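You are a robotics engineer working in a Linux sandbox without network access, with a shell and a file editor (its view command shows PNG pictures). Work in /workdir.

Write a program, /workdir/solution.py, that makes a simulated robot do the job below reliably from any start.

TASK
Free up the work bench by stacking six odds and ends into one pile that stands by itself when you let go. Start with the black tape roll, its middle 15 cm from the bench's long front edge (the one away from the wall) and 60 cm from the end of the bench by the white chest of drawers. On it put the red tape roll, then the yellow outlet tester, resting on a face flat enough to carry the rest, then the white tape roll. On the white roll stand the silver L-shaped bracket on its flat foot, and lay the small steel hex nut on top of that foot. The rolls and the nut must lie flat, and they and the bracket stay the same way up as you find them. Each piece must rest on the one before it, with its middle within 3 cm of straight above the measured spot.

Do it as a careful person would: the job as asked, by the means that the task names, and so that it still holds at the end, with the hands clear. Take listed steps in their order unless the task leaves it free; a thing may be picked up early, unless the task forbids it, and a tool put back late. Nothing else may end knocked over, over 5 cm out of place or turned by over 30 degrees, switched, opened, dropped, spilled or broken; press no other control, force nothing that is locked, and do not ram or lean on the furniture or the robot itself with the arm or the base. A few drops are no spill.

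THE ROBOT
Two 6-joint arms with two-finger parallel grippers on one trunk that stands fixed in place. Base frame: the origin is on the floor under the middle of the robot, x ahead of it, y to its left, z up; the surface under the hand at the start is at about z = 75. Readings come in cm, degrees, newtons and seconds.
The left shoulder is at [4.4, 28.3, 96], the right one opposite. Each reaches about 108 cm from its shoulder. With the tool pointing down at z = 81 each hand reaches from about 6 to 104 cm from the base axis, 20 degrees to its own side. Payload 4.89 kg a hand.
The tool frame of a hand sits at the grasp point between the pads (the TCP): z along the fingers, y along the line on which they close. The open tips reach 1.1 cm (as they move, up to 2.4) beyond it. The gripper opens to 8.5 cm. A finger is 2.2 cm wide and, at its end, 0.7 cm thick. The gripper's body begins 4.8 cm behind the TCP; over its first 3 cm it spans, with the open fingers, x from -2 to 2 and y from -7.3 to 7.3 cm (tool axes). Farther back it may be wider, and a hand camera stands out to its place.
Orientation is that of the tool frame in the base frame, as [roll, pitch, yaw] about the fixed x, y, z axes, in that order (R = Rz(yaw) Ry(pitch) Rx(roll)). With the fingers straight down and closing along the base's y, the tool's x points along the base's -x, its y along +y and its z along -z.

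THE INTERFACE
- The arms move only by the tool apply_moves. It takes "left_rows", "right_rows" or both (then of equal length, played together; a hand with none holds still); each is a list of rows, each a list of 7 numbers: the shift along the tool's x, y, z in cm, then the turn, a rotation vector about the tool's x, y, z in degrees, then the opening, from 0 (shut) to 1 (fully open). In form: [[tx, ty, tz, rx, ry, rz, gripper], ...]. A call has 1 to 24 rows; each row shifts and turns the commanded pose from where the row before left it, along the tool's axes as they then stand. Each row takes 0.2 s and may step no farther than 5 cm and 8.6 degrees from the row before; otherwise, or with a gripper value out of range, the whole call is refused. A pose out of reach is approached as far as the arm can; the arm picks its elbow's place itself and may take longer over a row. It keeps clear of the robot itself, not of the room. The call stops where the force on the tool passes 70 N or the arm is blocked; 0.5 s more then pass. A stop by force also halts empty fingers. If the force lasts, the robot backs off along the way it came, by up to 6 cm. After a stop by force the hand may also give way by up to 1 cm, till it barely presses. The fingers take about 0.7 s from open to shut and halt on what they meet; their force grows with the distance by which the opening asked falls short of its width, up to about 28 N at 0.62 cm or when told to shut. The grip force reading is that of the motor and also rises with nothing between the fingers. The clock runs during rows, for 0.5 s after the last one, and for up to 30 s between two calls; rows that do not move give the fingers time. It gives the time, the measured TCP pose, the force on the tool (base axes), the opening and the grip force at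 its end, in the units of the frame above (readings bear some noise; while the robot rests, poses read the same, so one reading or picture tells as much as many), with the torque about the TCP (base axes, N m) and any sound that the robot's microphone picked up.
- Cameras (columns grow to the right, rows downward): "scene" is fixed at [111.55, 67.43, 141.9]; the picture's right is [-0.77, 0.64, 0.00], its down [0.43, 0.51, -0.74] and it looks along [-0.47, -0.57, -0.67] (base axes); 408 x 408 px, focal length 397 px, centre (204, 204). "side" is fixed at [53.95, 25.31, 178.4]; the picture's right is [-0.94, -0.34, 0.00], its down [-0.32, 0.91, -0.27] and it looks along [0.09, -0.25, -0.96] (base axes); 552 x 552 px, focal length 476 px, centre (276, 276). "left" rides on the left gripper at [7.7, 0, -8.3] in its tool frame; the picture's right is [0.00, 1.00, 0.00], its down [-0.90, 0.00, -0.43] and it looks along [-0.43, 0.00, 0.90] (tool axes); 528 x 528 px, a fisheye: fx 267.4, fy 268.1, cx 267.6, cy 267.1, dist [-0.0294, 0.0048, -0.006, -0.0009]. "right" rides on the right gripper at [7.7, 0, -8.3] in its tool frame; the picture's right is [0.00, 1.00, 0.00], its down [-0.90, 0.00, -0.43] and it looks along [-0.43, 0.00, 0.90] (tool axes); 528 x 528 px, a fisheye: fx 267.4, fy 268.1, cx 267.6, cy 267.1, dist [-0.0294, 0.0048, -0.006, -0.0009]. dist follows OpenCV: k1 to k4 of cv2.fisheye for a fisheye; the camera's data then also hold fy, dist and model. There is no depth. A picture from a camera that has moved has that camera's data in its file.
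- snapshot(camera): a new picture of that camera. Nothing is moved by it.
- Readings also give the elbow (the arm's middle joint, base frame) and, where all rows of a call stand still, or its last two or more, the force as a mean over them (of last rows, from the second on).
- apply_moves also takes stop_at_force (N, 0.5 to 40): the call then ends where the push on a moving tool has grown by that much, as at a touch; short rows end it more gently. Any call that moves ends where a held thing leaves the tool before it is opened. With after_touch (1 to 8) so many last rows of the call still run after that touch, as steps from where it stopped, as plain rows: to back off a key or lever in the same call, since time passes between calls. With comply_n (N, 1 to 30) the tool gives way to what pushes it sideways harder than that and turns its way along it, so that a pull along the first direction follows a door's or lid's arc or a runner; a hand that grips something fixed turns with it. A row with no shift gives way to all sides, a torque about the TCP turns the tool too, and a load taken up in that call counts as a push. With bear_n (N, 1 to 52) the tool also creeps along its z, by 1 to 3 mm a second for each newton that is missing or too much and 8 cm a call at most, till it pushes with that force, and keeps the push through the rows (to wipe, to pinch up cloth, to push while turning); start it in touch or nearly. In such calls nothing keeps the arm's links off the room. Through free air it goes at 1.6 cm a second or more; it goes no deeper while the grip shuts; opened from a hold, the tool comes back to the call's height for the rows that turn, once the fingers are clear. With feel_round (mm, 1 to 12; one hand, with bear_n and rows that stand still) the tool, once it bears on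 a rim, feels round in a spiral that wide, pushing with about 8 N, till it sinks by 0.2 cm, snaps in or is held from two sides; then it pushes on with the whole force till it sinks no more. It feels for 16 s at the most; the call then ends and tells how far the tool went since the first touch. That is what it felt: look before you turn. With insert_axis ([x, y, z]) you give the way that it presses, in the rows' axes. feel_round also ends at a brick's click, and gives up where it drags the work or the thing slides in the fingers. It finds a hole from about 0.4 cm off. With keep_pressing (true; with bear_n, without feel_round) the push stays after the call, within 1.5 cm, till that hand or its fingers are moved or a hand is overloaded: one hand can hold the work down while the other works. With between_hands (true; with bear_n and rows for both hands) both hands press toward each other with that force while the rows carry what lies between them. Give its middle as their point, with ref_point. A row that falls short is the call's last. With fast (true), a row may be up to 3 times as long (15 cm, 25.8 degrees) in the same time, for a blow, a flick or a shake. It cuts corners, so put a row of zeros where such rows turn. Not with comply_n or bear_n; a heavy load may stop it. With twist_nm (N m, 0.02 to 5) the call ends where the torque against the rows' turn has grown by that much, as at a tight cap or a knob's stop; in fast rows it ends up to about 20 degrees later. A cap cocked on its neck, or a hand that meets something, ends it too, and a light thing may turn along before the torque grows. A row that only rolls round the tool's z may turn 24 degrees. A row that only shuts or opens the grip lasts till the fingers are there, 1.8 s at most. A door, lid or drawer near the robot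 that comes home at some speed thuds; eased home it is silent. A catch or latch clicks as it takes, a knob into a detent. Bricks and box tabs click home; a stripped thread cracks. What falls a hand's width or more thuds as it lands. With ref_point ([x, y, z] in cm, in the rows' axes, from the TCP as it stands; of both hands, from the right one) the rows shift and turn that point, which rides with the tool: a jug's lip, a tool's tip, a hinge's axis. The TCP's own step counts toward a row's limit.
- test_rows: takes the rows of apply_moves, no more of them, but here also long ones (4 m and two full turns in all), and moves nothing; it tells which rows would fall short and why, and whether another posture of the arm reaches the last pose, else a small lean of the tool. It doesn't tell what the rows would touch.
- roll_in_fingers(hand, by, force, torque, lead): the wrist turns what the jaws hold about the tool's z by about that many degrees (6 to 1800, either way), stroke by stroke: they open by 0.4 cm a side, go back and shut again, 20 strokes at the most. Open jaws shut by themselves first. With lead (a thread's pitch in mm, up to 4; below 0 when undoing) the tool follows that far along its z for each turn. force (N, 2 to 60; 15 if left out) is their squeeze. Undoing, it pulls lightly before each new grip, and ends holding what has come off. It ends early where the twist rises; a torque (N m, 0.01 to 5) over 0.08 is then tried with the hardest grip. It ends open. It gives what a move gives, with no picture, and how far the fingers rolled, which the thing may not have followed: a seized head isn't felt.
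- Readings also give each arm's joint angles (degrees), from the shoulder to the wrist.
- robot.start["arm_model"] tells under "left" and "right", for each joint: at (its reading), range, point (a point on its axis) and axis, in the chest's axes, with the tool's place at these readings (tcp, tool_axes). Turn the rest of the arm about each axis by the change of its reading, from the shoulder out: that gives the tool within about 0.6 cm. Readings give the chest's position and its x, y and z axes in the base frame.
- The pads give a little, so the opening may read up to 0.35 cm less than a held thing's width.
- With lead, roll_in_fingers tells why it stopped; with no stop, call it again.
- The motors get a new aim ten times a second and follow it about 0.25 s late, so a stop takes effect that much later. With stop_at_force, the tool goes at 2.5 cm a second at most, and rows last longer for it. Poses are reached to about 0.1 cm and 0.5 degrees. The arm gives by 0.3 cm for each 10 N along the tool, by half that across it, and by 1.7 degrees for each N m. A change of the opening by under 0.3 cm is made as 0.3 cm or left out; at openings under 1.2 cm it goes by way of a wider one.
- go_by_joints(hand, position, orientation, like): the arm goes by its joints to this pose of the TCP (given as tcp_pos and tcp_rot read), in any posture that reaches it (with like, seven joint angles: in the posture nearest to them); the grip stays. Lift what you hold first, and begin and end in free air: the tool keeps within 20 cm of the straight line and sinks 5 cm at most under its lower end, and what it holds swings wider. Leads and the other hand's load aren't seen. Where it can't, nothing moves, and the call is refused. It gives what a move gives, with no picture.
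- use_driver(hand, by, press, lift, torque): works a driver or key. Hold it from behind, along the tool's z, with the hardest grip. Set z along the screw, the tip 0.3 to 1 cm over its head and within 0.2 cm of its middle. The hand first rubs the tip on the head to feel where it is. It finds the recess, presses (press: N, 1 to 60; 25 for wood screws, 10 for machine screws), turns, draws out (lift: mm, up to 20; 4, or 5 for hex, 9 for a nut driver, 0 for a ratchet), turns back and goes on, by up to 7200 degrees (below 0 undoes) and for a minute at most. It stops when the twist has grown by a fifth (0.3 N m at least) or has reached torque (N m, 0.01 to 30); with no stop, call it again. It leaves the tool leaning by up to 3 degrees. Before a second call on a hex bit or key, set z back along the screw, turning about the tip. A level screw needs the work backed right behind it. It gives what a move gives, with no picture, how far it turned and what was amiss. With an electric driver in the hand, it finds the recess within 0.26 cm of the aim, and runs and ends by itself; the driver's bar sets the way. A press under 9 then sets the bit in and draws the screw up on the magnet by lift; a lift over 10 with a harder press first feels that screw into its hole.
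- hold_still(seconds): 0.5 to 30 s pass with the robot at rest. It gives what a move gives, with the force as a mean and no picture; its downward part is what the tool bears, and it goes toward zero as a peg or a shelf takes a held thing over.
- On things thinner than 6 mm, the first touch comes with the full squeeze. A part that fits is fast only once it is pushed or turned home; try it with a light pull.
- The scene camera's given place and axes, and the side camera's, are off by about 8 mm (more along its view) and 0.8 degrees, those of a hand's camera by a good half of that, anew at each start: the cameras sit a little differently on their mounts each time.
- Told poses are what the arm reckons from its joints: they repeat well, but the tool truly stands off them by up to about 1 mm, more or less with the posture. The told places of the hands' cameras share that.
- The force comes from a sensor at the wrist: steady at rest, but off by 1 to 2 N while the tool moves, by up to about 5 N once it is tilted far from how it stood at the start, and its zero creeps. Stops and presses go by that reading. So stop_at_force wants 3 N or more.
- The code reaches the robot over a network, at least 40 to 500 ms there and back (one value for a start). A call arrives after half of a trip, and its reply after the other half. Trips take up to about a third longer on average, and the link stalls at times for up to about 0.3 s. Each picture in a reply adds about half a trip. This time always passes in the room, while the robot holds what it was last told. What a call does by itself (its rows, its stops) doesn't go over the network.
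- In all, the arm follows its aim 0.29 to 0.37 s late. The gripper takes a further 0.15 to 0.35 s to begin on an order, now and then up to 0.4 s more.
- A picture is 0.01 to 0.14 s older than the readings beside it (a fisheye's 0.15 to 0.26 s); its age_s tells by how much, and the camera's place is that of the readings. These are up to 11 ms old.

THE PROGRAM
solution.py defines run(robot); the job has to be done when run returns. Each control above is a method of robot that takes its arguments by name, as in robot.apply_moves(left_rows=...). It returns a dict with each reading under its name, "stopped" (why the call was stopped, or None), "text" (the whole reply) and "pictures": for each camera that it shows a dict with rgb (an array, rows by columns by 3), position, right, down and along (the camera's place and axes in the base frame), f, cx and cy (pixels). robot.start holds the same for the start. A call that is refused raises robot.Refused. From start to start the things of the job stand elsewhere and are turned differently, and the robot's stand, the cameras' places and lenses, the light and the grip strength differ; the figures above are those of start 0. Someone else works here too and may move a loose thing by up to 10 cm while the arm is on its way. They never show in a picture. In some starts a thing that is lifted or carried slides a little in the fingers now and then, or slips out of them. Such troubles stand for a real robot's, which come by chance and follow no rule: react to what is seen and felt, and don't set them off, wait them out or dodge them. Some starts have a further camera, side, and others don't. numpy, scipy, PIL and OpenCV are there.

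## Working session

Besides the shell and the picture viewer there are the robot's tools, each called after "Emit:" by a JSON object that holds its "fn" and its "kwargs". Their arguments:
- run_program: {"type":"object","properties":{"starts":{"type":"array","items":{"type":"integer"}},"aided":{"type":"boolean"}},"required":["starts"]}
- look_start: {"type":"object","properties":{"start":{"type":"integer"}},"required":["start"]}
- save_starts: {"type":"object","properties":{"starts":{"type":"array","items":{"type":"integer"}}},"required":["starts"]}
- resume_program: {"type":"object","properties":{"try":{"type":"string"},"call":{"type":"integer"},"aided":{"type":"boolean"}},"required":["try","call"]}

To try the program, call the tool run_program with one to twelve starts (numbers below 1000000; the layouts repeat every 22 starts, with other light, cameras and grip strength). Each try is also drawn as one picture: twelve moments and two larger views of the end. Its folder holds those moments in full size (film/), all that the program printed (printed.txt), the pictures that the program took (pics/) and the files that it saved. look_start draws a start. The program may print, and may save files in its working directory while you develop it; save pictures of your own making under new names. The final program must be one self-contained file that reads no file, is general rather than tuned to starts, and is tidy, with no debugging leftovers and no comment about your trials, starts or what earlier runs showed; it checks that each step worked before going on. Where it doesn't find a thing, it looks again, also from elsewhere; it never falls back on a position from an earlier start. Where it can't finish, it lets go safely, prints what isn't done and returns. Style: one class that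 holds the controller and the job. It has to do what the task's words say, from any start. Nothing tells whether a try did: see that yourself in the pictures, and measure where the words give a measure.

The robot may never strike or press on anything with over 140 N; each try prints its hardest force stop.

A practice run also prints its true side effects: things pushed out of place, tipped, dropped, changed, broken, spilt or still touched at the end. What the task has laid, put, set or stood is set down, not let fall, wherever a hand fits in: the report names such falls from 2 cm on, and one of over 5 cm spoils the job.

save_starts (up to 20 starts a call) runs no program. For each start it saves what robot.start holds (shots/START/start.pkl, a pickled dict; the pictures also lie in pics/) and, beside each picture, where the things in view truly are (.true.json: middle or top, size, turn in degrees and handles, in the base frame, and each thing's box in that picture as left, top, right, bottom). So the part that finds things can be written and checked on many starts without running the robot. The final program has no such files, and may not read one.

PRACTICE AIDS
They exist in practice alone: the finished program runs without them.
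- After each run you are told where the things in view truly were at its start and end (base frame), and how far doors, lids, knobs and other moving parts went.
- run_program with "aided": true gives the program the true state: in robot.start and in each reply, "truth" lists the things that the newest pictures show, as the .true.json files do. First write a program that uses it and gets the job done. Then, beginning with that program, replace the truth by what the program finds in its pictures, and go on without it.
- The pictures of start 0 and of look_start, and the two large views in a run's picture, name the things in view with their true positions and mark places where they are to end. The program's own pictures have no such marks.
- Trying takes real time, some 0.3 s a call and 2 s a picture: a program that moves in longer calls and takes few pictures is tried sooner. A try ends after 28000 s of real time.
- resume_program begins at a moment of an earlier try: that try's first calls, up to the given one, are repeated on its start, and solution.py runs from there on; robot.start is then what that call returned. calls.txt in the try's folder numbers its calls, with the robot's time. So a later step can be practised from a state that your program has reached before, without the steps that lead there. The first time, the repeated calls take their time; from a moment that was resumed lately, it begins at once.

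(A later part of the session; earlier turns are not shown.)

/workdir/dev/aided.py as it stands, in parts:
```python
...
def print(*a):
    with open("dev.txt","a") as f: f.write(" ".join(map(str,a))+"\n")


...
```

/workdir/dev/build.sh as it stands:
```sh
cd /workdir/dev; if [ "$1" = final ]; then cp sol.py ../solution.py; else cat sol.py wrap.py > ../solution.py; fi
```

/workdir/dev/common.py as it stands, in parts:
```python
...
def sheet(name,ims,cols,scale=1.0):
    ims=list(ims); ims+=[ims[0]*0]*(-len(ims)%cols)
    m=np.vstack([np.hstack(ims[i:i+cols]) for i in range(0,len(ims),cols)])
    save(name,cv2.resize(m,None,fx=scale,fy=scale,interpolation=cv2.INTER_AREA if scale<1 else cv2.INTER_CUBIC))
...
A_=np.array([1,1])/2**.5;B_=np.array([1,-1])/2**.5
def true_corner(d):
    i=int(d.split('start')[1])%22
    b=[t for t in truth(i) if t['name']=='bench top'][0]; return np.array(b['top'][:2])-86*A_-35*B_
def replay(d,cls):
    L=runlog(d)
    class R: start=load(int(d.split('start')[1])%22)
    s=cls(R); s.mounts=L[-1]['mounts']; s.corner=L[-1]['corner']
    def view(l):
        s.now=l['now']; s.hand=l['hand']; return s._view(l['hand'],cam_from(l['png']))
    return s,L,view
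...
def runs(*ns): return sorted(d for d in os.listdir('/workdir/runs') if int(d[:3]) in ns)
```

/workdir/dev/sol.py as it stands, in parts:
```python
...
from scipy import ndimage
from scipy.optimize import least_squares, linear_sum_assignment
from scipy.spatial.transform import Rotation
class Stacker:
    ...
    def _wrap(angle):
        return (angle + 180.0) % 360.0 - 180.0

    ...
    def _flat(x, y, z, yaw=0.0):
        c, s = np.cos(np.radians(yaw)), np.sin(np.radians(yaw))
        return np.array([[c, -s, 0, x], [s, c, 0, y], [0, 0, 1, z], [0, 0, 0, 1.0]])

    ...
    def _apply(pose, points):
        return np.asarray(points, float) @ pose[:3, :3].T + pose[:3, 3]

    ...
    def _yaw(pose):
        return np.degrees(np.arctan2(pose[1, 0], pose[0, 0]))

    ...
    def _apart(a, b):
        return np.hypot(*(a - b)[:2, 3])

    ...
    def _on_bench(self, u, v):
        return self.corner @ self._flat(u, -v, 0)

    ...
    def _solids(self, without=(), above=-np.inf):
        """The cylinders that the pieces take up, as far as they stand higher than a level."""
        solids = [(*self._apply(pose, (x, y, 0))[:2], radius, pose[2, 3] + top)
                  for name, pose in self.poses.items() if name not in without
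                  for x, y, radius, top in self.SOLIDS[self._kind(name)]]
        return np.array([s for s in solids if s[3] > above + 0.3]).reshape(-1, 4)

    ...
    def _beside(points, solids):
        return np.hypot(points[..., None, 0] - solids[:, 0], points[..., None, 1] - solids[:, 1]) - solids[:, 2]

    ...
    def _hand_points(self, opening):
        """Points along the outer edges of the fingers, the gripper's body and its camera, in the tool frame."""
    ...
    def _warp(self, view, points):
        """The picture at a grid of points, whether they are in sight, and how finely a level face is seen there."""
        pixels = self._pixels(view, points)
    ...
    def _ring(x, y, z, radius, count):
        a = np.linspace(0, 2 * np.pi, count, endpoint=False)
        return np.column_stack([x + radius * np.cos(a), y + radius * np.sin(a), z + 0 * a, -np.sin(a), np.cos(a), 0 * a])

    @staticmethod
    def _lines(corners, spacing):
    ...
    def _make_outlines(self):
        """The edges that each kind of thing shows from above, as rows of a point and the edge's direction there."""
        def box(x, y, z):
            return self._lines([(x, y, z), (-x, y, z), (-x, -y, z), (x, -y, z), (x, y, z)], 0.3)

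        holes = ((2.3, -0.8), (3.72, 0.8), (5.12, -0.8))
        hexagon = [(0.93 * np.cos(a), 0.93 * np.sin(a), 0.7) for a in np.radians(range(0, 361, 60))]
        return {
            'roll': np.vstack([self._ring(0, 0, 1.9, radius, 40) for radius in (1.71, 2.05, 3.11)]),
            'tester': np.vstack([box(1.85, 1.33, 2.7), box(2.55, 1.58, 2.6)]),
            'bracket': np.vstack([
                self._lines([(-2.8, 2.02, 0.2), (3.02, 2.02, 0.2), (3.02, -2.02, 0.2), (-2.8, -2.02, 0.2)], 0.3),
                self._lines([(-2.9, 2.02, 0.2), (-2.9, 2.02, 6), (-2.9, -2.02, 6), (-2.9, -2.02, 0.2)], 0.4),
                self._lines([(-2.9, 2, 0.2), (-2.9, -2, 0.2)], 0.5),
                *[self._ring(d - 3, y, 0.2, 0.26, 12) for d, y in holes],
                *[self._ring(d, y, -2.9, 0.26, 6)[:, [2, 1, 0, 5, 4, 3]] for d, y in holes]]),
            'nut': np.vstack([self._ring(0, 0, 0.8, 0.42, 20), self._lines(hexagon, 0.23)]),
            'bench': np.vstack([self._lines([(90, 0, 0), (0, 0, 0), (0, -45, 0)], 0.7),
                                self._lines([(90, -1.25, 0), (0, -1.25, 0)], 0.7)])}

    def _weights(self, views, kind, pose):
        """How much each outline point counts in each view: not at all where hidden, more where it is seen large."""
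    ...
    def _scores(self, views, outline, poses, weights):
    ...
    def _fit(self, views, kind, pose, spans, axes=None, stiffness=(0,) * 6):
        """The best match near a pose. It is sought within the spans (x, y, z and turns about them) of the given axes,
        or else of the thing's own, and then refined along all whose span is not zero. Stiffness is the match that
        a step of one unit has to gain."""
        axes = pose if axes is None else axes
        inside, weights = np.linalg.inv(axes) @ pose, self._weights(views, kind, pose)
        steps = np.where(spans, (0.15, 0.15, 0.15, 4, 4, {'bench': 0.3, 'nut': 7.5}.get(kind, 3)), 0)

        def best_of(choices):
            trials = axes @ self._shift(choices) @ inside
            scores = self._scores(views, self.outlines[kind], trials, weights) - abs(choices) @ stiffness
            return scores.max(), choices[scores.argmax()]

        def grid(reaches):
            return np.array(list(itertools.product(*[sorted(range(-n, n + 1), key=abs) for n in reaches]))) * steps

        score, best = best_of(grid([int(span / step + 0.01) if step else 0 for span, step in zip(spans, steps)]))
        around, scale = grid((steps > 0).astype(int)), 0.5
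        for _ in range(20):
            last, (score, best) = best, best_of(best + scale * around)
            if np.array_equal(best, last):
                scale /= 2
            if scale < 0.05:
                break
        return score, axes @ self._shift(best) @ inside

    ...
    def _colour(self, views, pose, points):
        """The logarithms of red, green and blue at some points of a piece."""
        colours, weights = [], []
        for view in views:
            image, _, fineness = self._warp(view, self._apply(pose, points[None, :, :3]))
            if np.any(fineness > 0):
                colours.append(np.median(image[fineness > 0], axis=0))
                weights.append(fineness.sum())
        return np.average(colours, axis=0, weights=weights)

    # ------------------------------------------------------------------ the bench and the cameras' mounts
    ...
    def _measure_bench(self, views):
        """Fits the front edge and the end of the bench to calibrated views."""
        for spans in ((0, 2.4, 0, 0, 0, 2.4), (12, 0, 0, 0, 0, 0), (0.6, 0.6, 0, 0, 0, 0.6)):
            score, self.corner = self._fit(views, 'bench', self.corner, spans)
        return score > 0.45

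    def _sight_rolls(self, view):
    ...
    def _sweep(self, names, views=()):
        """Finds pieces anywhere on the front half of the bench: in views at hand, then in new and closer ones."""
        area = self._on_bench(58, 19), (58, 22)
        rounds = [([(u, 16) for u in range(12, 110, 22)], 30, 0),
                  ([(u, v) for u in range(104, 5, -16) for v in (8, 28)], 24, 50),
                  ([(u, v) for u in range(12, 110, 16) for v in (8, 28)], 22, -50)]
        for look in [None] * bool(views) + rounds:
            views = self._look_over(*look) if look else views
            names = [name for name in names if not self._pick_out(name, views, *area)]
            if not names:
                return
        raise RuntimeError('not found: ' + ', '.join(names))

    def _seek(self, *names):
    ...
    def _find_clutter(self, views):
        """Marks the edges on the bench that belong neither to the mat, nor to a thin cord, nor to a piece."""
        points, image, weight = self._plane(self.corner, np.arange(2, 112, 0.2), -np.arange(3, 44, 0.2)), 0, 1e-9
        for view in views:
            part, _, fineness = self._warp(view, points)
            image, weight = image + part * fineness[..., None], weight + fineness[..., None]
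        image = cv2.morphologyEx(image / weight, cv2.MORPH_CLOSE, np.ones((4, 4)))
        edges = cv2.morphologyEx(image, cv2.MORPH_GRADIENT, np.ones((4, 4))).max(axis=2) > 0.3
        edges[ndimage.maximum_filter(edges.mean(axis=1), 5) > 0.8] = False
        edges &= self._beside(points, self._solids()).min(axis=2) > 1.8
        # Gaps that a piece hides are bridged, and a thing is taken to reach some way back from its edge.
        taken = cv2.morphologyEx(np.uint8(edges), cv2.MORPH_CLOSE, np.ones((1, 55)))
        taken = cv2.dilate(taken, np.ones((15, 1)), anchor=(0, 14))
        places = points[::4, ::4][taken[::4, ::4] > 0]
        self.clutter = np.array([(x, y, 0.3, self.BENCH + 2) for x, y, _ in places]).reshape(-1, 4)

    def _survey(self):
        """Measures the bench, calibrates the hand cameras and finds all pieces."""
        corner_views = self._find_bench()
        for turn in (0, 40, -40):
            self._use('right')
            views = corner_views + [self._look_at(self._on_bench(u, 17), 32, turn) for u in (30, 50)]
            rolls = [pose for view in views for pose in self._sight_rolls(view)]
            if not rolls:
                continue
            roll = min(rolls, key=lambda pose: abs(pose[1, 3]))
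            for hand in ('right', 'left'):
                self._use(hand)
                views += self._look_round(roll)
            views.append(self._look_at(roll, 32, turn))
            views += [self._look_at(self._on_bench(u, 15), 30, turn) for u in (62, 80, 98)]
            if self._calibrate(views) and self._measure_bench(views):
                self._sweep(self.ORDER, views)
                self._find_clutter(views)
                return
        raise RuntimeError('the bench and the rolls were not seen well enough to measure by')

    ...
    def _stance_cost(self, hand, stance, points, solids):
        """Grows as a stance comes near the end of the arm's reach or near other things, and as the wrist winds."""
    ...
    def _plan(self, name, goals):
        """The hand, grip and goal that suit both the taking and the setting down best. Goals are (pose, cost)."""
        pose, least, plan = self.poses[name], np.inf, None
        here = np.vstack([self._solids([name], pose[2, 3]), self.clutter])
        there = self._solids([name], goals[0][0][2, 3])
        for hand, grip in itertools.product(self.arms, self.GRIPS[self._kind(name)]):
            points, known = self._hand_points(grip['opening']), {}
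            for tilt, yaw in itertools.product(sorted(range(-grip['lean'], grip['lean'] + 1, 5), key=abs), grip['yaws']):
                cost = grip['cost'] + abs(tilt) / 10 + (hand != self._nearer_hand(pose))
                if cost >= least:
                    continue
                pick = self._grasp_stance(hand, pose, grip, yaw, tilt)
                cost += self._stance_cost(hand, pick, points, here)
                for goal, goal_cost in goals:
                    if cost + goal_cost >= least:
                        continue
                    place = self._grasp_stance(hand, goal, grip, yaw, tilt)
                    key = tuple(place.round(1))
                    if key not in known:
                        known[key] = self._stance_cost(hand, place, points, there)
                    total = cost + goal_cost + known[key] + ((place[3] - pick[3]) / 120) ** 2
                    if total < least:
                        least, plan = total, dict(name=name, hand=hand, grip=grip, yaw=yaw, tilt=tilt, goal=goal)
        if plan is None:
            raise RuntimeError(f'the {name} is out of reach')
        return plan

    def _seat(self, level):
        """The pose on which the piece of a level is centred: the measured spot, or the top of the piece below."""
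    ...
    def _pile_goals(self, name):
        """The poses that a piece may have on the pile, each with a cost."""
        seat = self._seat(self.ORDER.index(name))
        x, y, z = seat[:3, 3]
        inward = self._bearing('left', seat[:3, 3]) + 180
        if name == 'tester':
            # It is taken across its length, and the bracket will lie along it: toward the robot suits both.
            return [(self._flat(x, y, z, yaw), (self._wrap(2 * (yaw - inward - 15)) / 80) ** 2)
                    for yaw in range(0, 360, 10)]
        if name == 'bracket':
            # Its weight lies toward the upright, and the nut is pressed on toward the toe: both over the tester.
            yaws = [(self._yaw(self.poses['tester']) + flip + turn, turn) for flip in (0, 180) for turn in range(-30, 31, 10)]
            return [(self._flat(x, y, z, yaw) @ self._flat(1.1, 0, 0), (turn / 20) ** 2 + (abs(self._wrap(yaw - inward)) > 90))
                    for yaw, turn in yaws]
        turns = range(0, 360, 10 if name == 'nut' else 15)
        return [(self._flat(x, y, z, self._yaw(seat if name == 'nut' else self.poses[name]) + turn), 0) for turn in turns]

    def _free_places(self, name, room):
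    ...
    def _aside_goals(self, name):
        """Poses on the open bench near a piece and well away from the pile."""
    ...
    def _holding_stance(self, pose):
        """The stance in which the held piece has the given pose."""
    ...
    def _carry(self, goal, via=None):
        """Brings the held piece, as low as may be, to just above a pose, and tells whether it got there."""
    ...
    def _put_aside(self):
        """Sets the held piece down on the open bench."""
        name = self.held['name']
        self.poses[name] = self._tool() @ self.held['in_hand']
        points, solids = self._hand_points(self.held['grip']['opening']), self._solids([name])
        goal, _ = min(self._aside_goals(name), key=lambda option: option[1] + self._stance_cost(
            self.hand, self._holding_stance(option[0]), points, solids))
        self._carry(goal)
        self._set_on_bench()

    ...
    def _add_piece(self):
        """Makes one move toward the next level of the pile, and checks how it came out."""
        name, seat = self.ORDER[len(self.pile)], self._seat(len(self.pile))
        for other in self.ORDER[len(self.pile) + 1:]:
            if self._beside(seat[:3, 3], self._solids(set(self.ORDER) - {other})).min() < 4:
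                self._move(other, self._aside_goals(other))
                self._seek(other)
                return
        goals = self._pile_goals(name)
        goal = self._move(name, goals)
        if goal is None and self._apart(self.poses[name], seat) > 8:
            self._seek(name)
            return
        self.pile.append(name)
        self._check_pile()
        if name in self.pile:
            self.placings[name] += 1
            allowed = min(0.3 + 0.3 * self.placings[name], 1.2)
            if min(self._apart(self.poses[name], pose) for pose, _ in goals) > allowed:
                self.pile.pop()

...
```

```bash
cd /workdir/dev && cat >> common.py <<'E'
def plot(xs,curves,title='',w=560,h=130,lo=-.2,hi=1):
    im=np.full((h,w,3),255,np.uint8); X=lambda x:(x-xs[0])/(xs[-1]-xs[0])*(w-1); Y=lambda y:(hi-np.asarray(y))/(hi-lo)*(h-1)
    for y in (0,.5): cv2.line(im,(0,int(Y(y))),(w,int(Y(y))),(210,210,210))
    for x in np.arange(np.ceil(xs[0]/5)*5,xs[-1],5): cv2.line(im,(int(X(x)),0),(int(X(x)),h),(225,225,225) if x else (150,150,150))
    for c,col in zip(curves,((220,0,0),(0,150,0),(0,0,220),(200,120,0),(0,0,0))): cv2.polylines(im,[np.int32(np.c_[X(xs),Y(c)])],False,col,1,cv2.LINE_AA)
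    cv2.putText(im,title,(4,12),0,.4,(0,0,0)); cv2.rectangle(im,(0,0),(w-1,h-1),(0,0,0)); return im
E
cat > t_end3.py <<'E'
from common import *
import sol
ims=[]
for d in runs(6,7):
    s,L,view=replay(d,sol.Stacker); c=true_corner(d)
    first=[i for i,l in enumerate(L) if l['stack']!=['_survey']][0]
    ls=L[:first]; vs=[view(l) for l in ls]
    P=s._flat(*c,75,45); us=np.arange(-20,20,.1); cs=[]
    for lo,hi in((0,27),(0,45),(27,60)):
        s.outlines['end']=s._lines([(0,-lo,0),(0,-hi,0)],.5)
        cs.append([s._scores(vs,s.outlines['end'],(P@s._flat(u,0,0))[None],s._weights(vs,'end',P@s._flat(u,0,0)))[0] for u in us])
    ims.append(plot(us,cs,d))
sheet('a',ims,2)
E
python3 t_end3.py 2>&1 | tail -3
```

```text
(no output)
```

View /workdir/view/a.png

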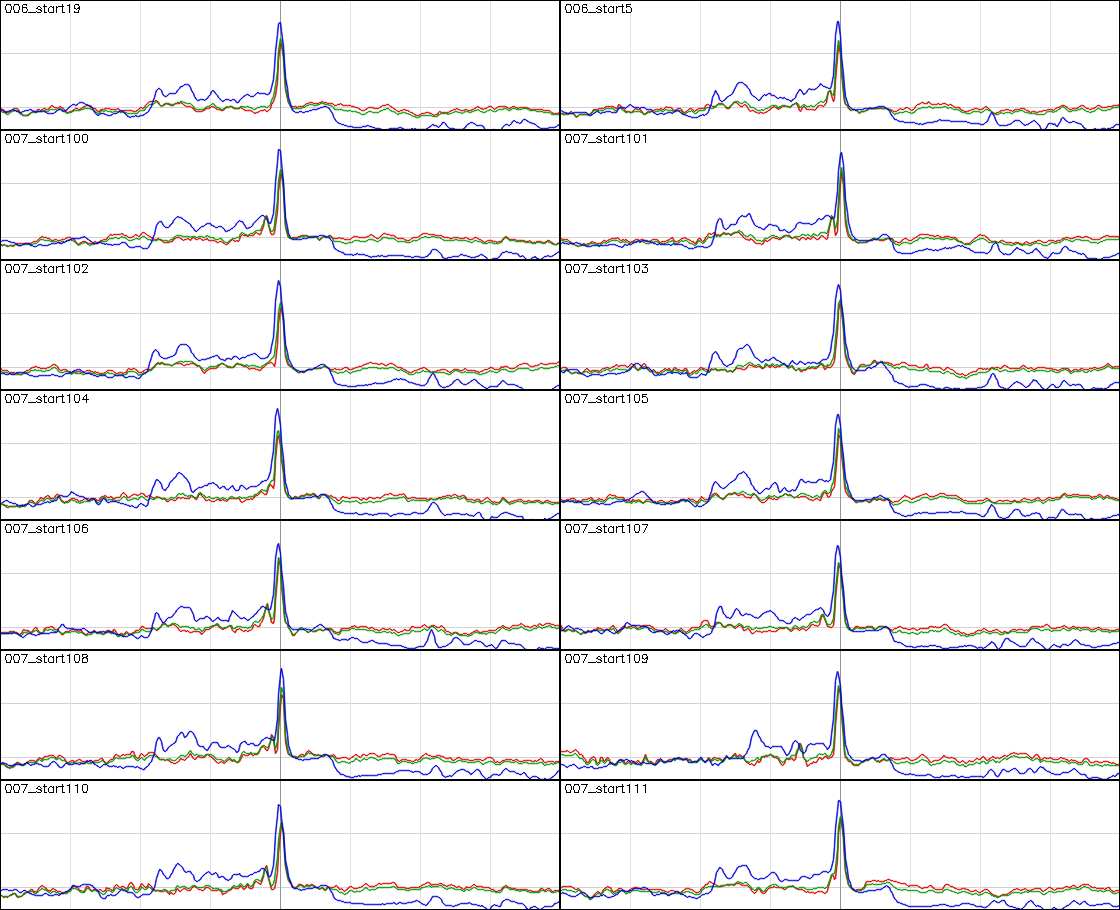

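```bash
cd /workdir/dev && python3 - <<'E'
s=open('sol.py').read()
def rep(a,b,n=1):
    global s
    assert s.count(a)==n,(a,s.count(a)); s=s.replace(a,b)
rep("""            'bench': np.vstack([self._lines([(90, 0, 0), (0, 0, 0), (0, -45, 0)], 0.7),
                                self._lines([(90, -1.25, 0), (0, -1.25, 0)], 0.7)])}
""","""            'front edge': np.vstack([self._lines([(0, -v, 0), (90, -v, 0)], 0.7) for v in (0, 1.25)]),
            'end': self._lines([(0, 0, 0), (0, -50, 0)], 0.5)}
""")
rep("{'bench': 0.3, 'nut': 7.5}","{'front edge': 0.3, 'nut': 7.5}")
rep('''        """Fits the front edge and the end of the bench to calibrated views."""
        for spans in ((0, 2.4, 0, 0, 0, 2.4), (12, 0, 0, 0, 0, 0), (0.6, 0.6, 0, 0, 0, 0.6)):
            score, self.corner = self._fit(views, 'bench', self.corner, spans)
        return score > 0.45
''','''        """Fits the front edge and then the end of the bench to calibrated views, and tells whether both show."""
        front, self.corner = self._fit(views, 'front edge', self.corner, (0, 2.4, 0, 0, 0, 2.4))
        ends = [self._fit(views, 'end', self._on_bench(u, 0), (1.5, 0, 0, 0, 0, 0)) for u in range(-18, 19, 3)]
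        end, corner = max(ends, key=lambda fit: fit[0])
        if front < 0.45 or end < 0.38:
            return False
        self.corner = corner
        return True
''')
rep("from scipy.optimize import least_squares, linear_sum_assignment","from scipy.optimize import least_squares")
open('sol.py','w').write(s)
E
cat > t_end2.py <<'E'
from common import *
import sol,sys
for d in runs(*map(int,sys.argv[1:])):
    s,L,view=replay(d,sol.Stacker); c=true_corner(d)
    first=[i for i,l in enumerate(L) if l['stack']!=['_survey']][0]
    ls=L[:first]; vs=[view(l) for l in ls]
    s.corner=ls[-1]['corner']
    out=[d,len(vs),'rough %.1f %.1f %.1f'%((s.corner[:2,3]-c)@A_,(s.corner[:2,3]-c)@B_,s._yaw(s.corner))]
    f=s._fit; sc=[]
    def g(*a):
        r=f(*a); sc.append(r); return r
    s._fit=g
    ok=s._measure_bench(vs); e=s._seat(0)[:2,3]-(c+60*A_+15*B_)
    print(*out,ok,'front %.2f end %.2f other %.2f'%(sc[0][0],max(x[0] for x in sc[1:]),max(x[0] for x in sc[1:] if s._apart(x[1],s.corner)>1)),'spot err',e.round(2))
E
python3 t_end2.py 6 7
```

```text
006_start19 13 rough -3.5 0.6 45.0 True front 0.81 end 0.65 other 0.05 spot err [-0.1   0.13]
006_start5 13 rough -0.0 0.0 45.0 True front 0.79 end 0.64 other 0.07 spot err [-0.16  0.01]
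007_start100 13 rough -2.0 0.0 45.0 True front 0.80 end 0.63 other 0.23 spot err [ 0.06 -0.02]
007_start101 13 rough -0.0 -0.4 45.0 True front 0.83 end 0.66 other 0.07 spot err [0.04 0.1 ]
007_start102 13 rough -0.5 0.0 45.0 True front 0.84 end 0.62 other 0.08 spot err [-0.08  0.1 ]
007_start103 13 rough -0.1 0.4 45.0 True front 0.83 end 0.64 other 0.08 spot err [-0.13  0.1 ]
007_start104 13 rough -1.5 -0.4 45.0 True front 0.82 end 0.66 other 0.05 spot err [-0.11 -0.1 ]
007_start105 13 rough -0.0 0.0 45.0 True front 0.84 end 0.64 other 0.06 spot err [-0.1  -0.01]
007_start106 13 rough 0.5 -0.1 45.0 True front 0.84 end 0.64 other 0.05 spot err [-0.01 -0.1 ]
007_start107 13 rough -6.0 -0.2 45.0 True front 0.82 end 0.61 other 0.14 spot err [-0.12 -0.  ]
007_start108 13 rough -1.5 0.8 45.0 True front 0.83 end 0.66 other 0.06 spot err [-0.02  0.17]
007_start109 13 rough -6.1 0.0 45.0 True front 0.76 end 0.67 other 0.12 spot err [-0.08 -0.07]
007_start110 13 rough -2.0 -0.4 45.0 True front 0.81 end 0.61 other 0.20 spot err [-0.04  0.14]
007_start111 13 rough -2.5 0.6 45.0 True front 0.83 end 0.67 other 0.07 spot err [-0.14  0.16]
```

```bash
cd /workdir/dev && cat > t_end3.py <<'E'
from common import *
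import sol
ims=[]
for d in runs(6,7):
    s,L,view=replay(d,sol.Stacker); c=true_corner(d)
    first=[i for i,l in enumerate(L) if l['stack']!=['_survey']][0]
    ls=L[:first]; vs=[view(l) for l in ls]
    P=s._flat(*c,75,45); us=np.arange(-60,60,.2); cs=[]
    for V in (vs,vs[:1]):
        cs.append([s._scores(V,s.outlines['end'],(P@s._flat(u,0,0))[None],s._weights(V,'end',P@s._flat(u,0,0)))[0] for u in us])
    ims.append(plot(us,cs,d))
sheet('a',ims,2)
E
python3 t_end3.py 2>&1 | tail -3
```

```text
(no output)
```

View /workdir/view/a.png

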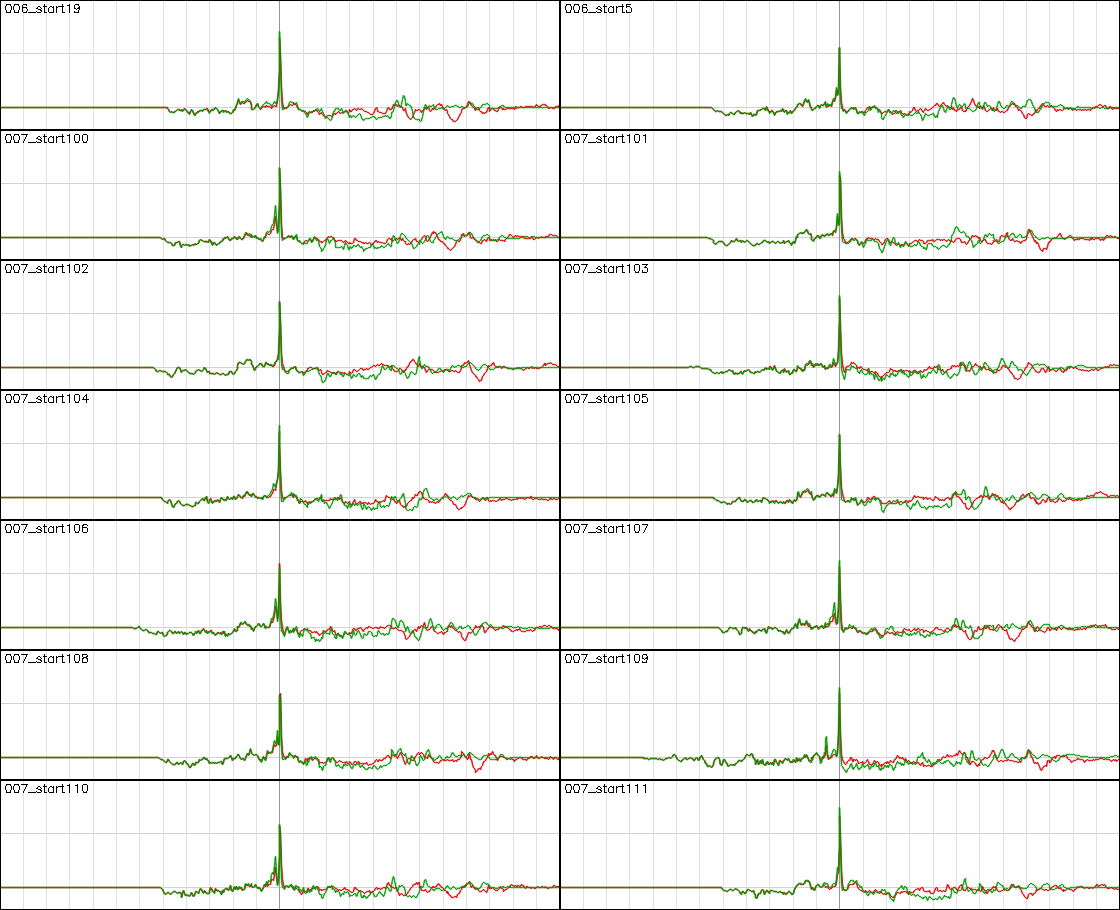

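```bash
cd /workdir/dev && ls ../runs/007_start103 && cat ../runs/007_start103/printed.txt | tail -5; sed -n '/^205/,/^291/p' ../runs/007_start103/dev.txt | cut -c1-200; awk 'length>120{print FILENAME": "FNR": "length}' sol.py
```

```text
calls.txt
dev.txt
film
film.png
log.pkl
pics
printed.txt
solution.py
All six pieces are stacked.
205  see_on_pile tester (V,V) -> <73.51 1.48 78.79 y170 l2.0> q=0.68 <73.51 1.48 78.79 y170 l2.0> 
205 check_pile -> None  
205  plan white roll -> {white roll right w6.2 y330 t0}  
208   confirm white roll (V) -> True q=0.69 <43.85 -20.93 75.00 y45 l0.0> 
210   confirm white roll (V) -> True q=0.68 <43.85 -20.91 75.00 y45 l0.0> 
216   see_held (1.50,0.15,0,0,0,0) -> 0.12 q=0.62 <43.82 -20.79 75.00 y45 l0.0> 
216  take {white roll right w6.2 y330 t0} -> True [43.82, -20.89, 77.08, 15.0, -0.1] w=6.0 g=36.0 F=[-0.3, 0.3, 0.7] 
221  carry <64.97 -4.80 75.00 y45 l0.0> [43.82, -20.79, 75.0] -> True [64.95, -4.94, 78.83, 15.0, 0.2] w=6.0 g=35.7 F=[0.1, -0.2, -0.3] 
221  see_held -> 0.04 q=0.66 <64.99 -4.83 76.76 y45 l0.5> 
   STOP ['_move', '_carry'] stopped in row 5 (right hand): the held thing left the tool; the commanded pose is now the measured  [-0.2, 0.4, -0.1]
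223  carry <73.51 1.48 81.50 y45 l0.0> -> False [67.81, -2.84, 84.82, 15.0, -0.1] w=5.04 g=0.0 F=[-0.2, 0.4, -0.1] 
227 move white roll -> None  
234  see_on_pile white roll (V,V) -> None q=0.25 <73.80 1.34 80.91 y46 l17.2> 
241  see_on_pile white roll (V,V,V,V) -> None q=0.29 <73.47 0.54 80.26 y41 l30.2> 
251  see_on_pile tester (V,V) -> <73.48 1.44 78.83 y170 l3.0> q=0.68 <73.48 1.44 78.83 y170 l3.0> 
259   pick_out white roll (V,V) <67.84 -2.72 75.00 y45 l0.0> (17,17) -> True  
259  seek white roll -> None {'white roll': '<65.11 -4.91 75.00 y45 l0.0>'} 
259 check_pile -> None  
259  plan white roll -> {white roll right w6.2 y330 t0}  
262   confirm white roll (V) -> True q=0.71 <65.11 -4.91 75.00 y45 l0.0> 
264   confirm white roll (V) -> True q=0.73 <65.11 -4.93 75.00 y45 l0.0> 
270   see_held (1.50,0.15,0,0,0,0) -> 0.04 q=0.71 <65.10 -4.90 75.00 y45 l0.0> 
270  take {white roll right w6.2 y330 t0} -> True [65.17, -4.97, 77.14, 15.1, -0.0] w=6.0 g=36.2 F=[-0.2, 0.3, 0.2] 
272  carry <64.97 -4.80 75.00 y45 l0.0> [65.1, -4.9, 75.0] -> True [64.95, -4.83, 78.91, 15.1, -0.0] w=6.0 g=35.4 F=[0.0, 0.4, -0.7] 
272  see_held -> 0.42 q=0.68 <64.90 -4.74 76.35 y45 l0.0> 
275  carry <73.48 1.44 81.50 y45 l0.0> -> True [73.56, 1.25, 85.91, 15.1, -0.2] w=6.0 g=35.5 F=[-0.3, -0.5, -0.3] 
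275   see_held -> 0.03 q=0.56 <73.49 1.35 83.32 y45 l0.4> 
280   touch_down [73.55, 1.36, 84.09, 15.1, -0.25] 0.70 -> True [73.58, 1.37, 84.09, 15.1, 0.1] w=6.0 g=36.0 F=[-0.2, 0.0, 0.5] 
280   see_held -> 0.04 q=0.58 <73.51 1.48 81.48 y45 l0.1> 
285  set_down <73.48 1.44 81.50 y45 l0.0> -> True  
285 move white roll -> <73.48 1.44 81.50 y45 l0.0>  
291  see_on_pile white roll (V,V) -> <73.52 1.45 81.53 y45 l0.9> q=0.68 <73.52 1.45 81.53 y45 l0.9> 
sol.py: 374: 121
sol.py: 730: 121
sol.py: 768: 126
sol.py: 769: 127
sol.py: 772: 122
```

```bash
cd /workdir/dev && cp sol.py sol_v1.py && python3 - <<'E'
s=open('sol.py').read()
def rep(a,b,n=1):
    global s
    assert s.count(a)==n,(a,s.count(a)); s=s.replace(a,b)
rep("for u in range(-18, 19, 3)]","for u in range(-30, 31, 3)]")
rep("32, turn) for u in (30, 50)]","32, turn) for u in (12, 30, 50)]")
rep("""        a = np.linspace(0, 2 * np.pi, count, endpoint=False)
        return np.column_stack([x + radius * np.cos(a), y + radius * np.sin(a), z + 0 * a, -np.sin(a), np.cos(a), 0 * a])
""","""        return np.array([(x + radius * np.cos(a), y + radius * np.sin(a), z, -np.sin(a), np.cos(a), 0)
                         for a in np.linspace(0, 2 * np.pi, count, endpoint=False)])
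""")
rep("""        colours, weights = [], []
        for view in views:
            image, _, fineness = self._warp(view, self._apply(pose, points[None, :, :3]))
            if np.any(fineness > 0):
                colours.append(np.median(image[fineness > 0], axis=0))
                weights.append(fineness.sum())
        return np.average(colours, axis=0, weights=weights)
""","""        colour, weight = np.zeros(3), 1e-12
        for view in views:
            image, _, fineness = self._warp(view, self._apply(pose, points[None, :, :3]))
            if np.any(fineness > 0):
                colour += np.median(image[fineness > 0], axis=0) * fineness.sum()
                weight += fineness.sum()
        return colour / weight
""")
rep("""            if not names:
                return
        raise RuntimeError('not found: ' + ', '.join(names))
""","""            if not names:
                return
""")
rep("""        there = self._solids([name], goals[0][0][2, 3])
""","""        there = self._solids([name], min((goal[2, 3] for goal, _ in goals), default=0))
""")
rep("""            points, known = self._hand_points(grip['opening']), {}
            for tilt, yaw in itertools.product(sorted(range(-grip['lean'], grip['lean'] + 1, 5), key=abs), grip['yaws']):
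""","""            points, known = self._hand_points(grip['opening']), {}
            tilts = sorted(range(-grip['lean'], grip['lean'] + 1, 5), key=abs)
            for tilt, yaw in itertools.product(tilts, grip['yaws']):
""")
rep("raise RuntimeError(f'the {name} is out of reach')","raise RuntimeError(f'no way to move the {name} is within reach')")
rep("""            yaws = [(self._yaw(self.poses['tester']) + flip + turn, turn) for flip in (0, 180) for turn in range(-30, 31, 10)]
            return [(self._flat(x, y, z, yaw) @ self._flat(1.1, 0, 0), (turn / 20) ** 2 + (abs(self._wrap(yaw - inward)) > 90))
                    for yaw, turn in yaws]
        turns = range(0, 360, 10 if name == 'nut' else 15)
        return [(self._flat(x, y, z, self._yaw(seat if name == 'nut' else self.poses[name]) + turn), 0) for turn in turns]
""","""            along = self._yaw(self.poses['tester'])
            return [(self._flat(x, y, z, yaw + turn) @ self._flat(1.1, 0, 0),
                     (turn / 20) ** 2 + (abs(self._wrap(yaw + turn - inward)) > 90))
                    for yaw in (along, along + 180) for turn in range(-30, 31, 10)]
        yaw, step = (self._yaw(seat), 10) if name == 'nut' else (self._yaw(self.poses[name]), 15)
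        return [(self._flat(x, y, z, yaw + turn), 0) for turn in range(0, 360, step)]
""")
rep("""        goal, _ = min(self._aside_goals(name), key=lambda option: option[1] + self._stance_cost(
            self.hand, self._holding_stance(option[0]), points, solids))
        self._carry(goal)
""","""        options = [(cost + self._stance_cost(self.hand, self._holding_stance(goal), points, solids), goal)
                   for goal, cost in self._aside_goals(name)]
        if options:
            self._carry(min(options, key=lambda option: option[0])[1])
""")
rep("""        for other in self.ORDER[len(self.pile) + 1:]:
            if self._beside(seat[:3, 3], self._solids(set(self.ORDER) - {other})).min() < 4:
""","""        if name not in self.poses:
            self._sweep([name])
        if name not in self.poses:
            raise RuntimeError(f'the {name} was not found')
        for other in self.ORDER[len(self.pile) + 1:]:
            if self._beside(seat[:3, 3], self._solids(set(self.ORDER) - {other})).min(initial=99) < 4:
""")
open('sol.py','w').write(s)
E
awk 'length>120{print FILENAME": "FNR": "length}' sol.py; python3 -c "import sol" && sh build.sh && python3 t_end2.py 6
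cat > rep.sh <<'E'
# short review of a batch
for d in ../runs/$1_*; do echo "== $(basename $d) $(cat $d/printed.txt | tail -1)"; grep -E "STOP|False|inf|Trace|Error|seek|put_aside|set_on_bench|see_on_pile.*None|obstacle" $d/dev.txt | cut -c1-170; grep END $d/dev.txt | sed "s/\['black.*'nut'\]/ALL/; s/'black roll': 1, 'red roll': 1, 'tester': 1, 'white roll': 1, 'bracket': 1, 'nut': 1/once/"; done
E
```

```text
006_start19 13 rough -3.5 0.6 45.0 True front 0.81 end 0.65 other 0.05 spot err [-0.1   0.13]
006_start5 13 rough -0.0 0.0 45.0 True front 0.79 end 0.64 other 0.07 spot err [-0.16  0.01]
```

```bash
cd /workdir/dev && sed -i 's/self._solids()).min(axis=2) > 1.8/self._solids()).min(axis=2, initial=99) > 1.8/' sol.py && grep -n "min(axis=2" sol.py && sh build.sh
```

```text
675:        edges &= self._beside(points, self._solids()).min(axis=2, initial=99) > 1.8
```

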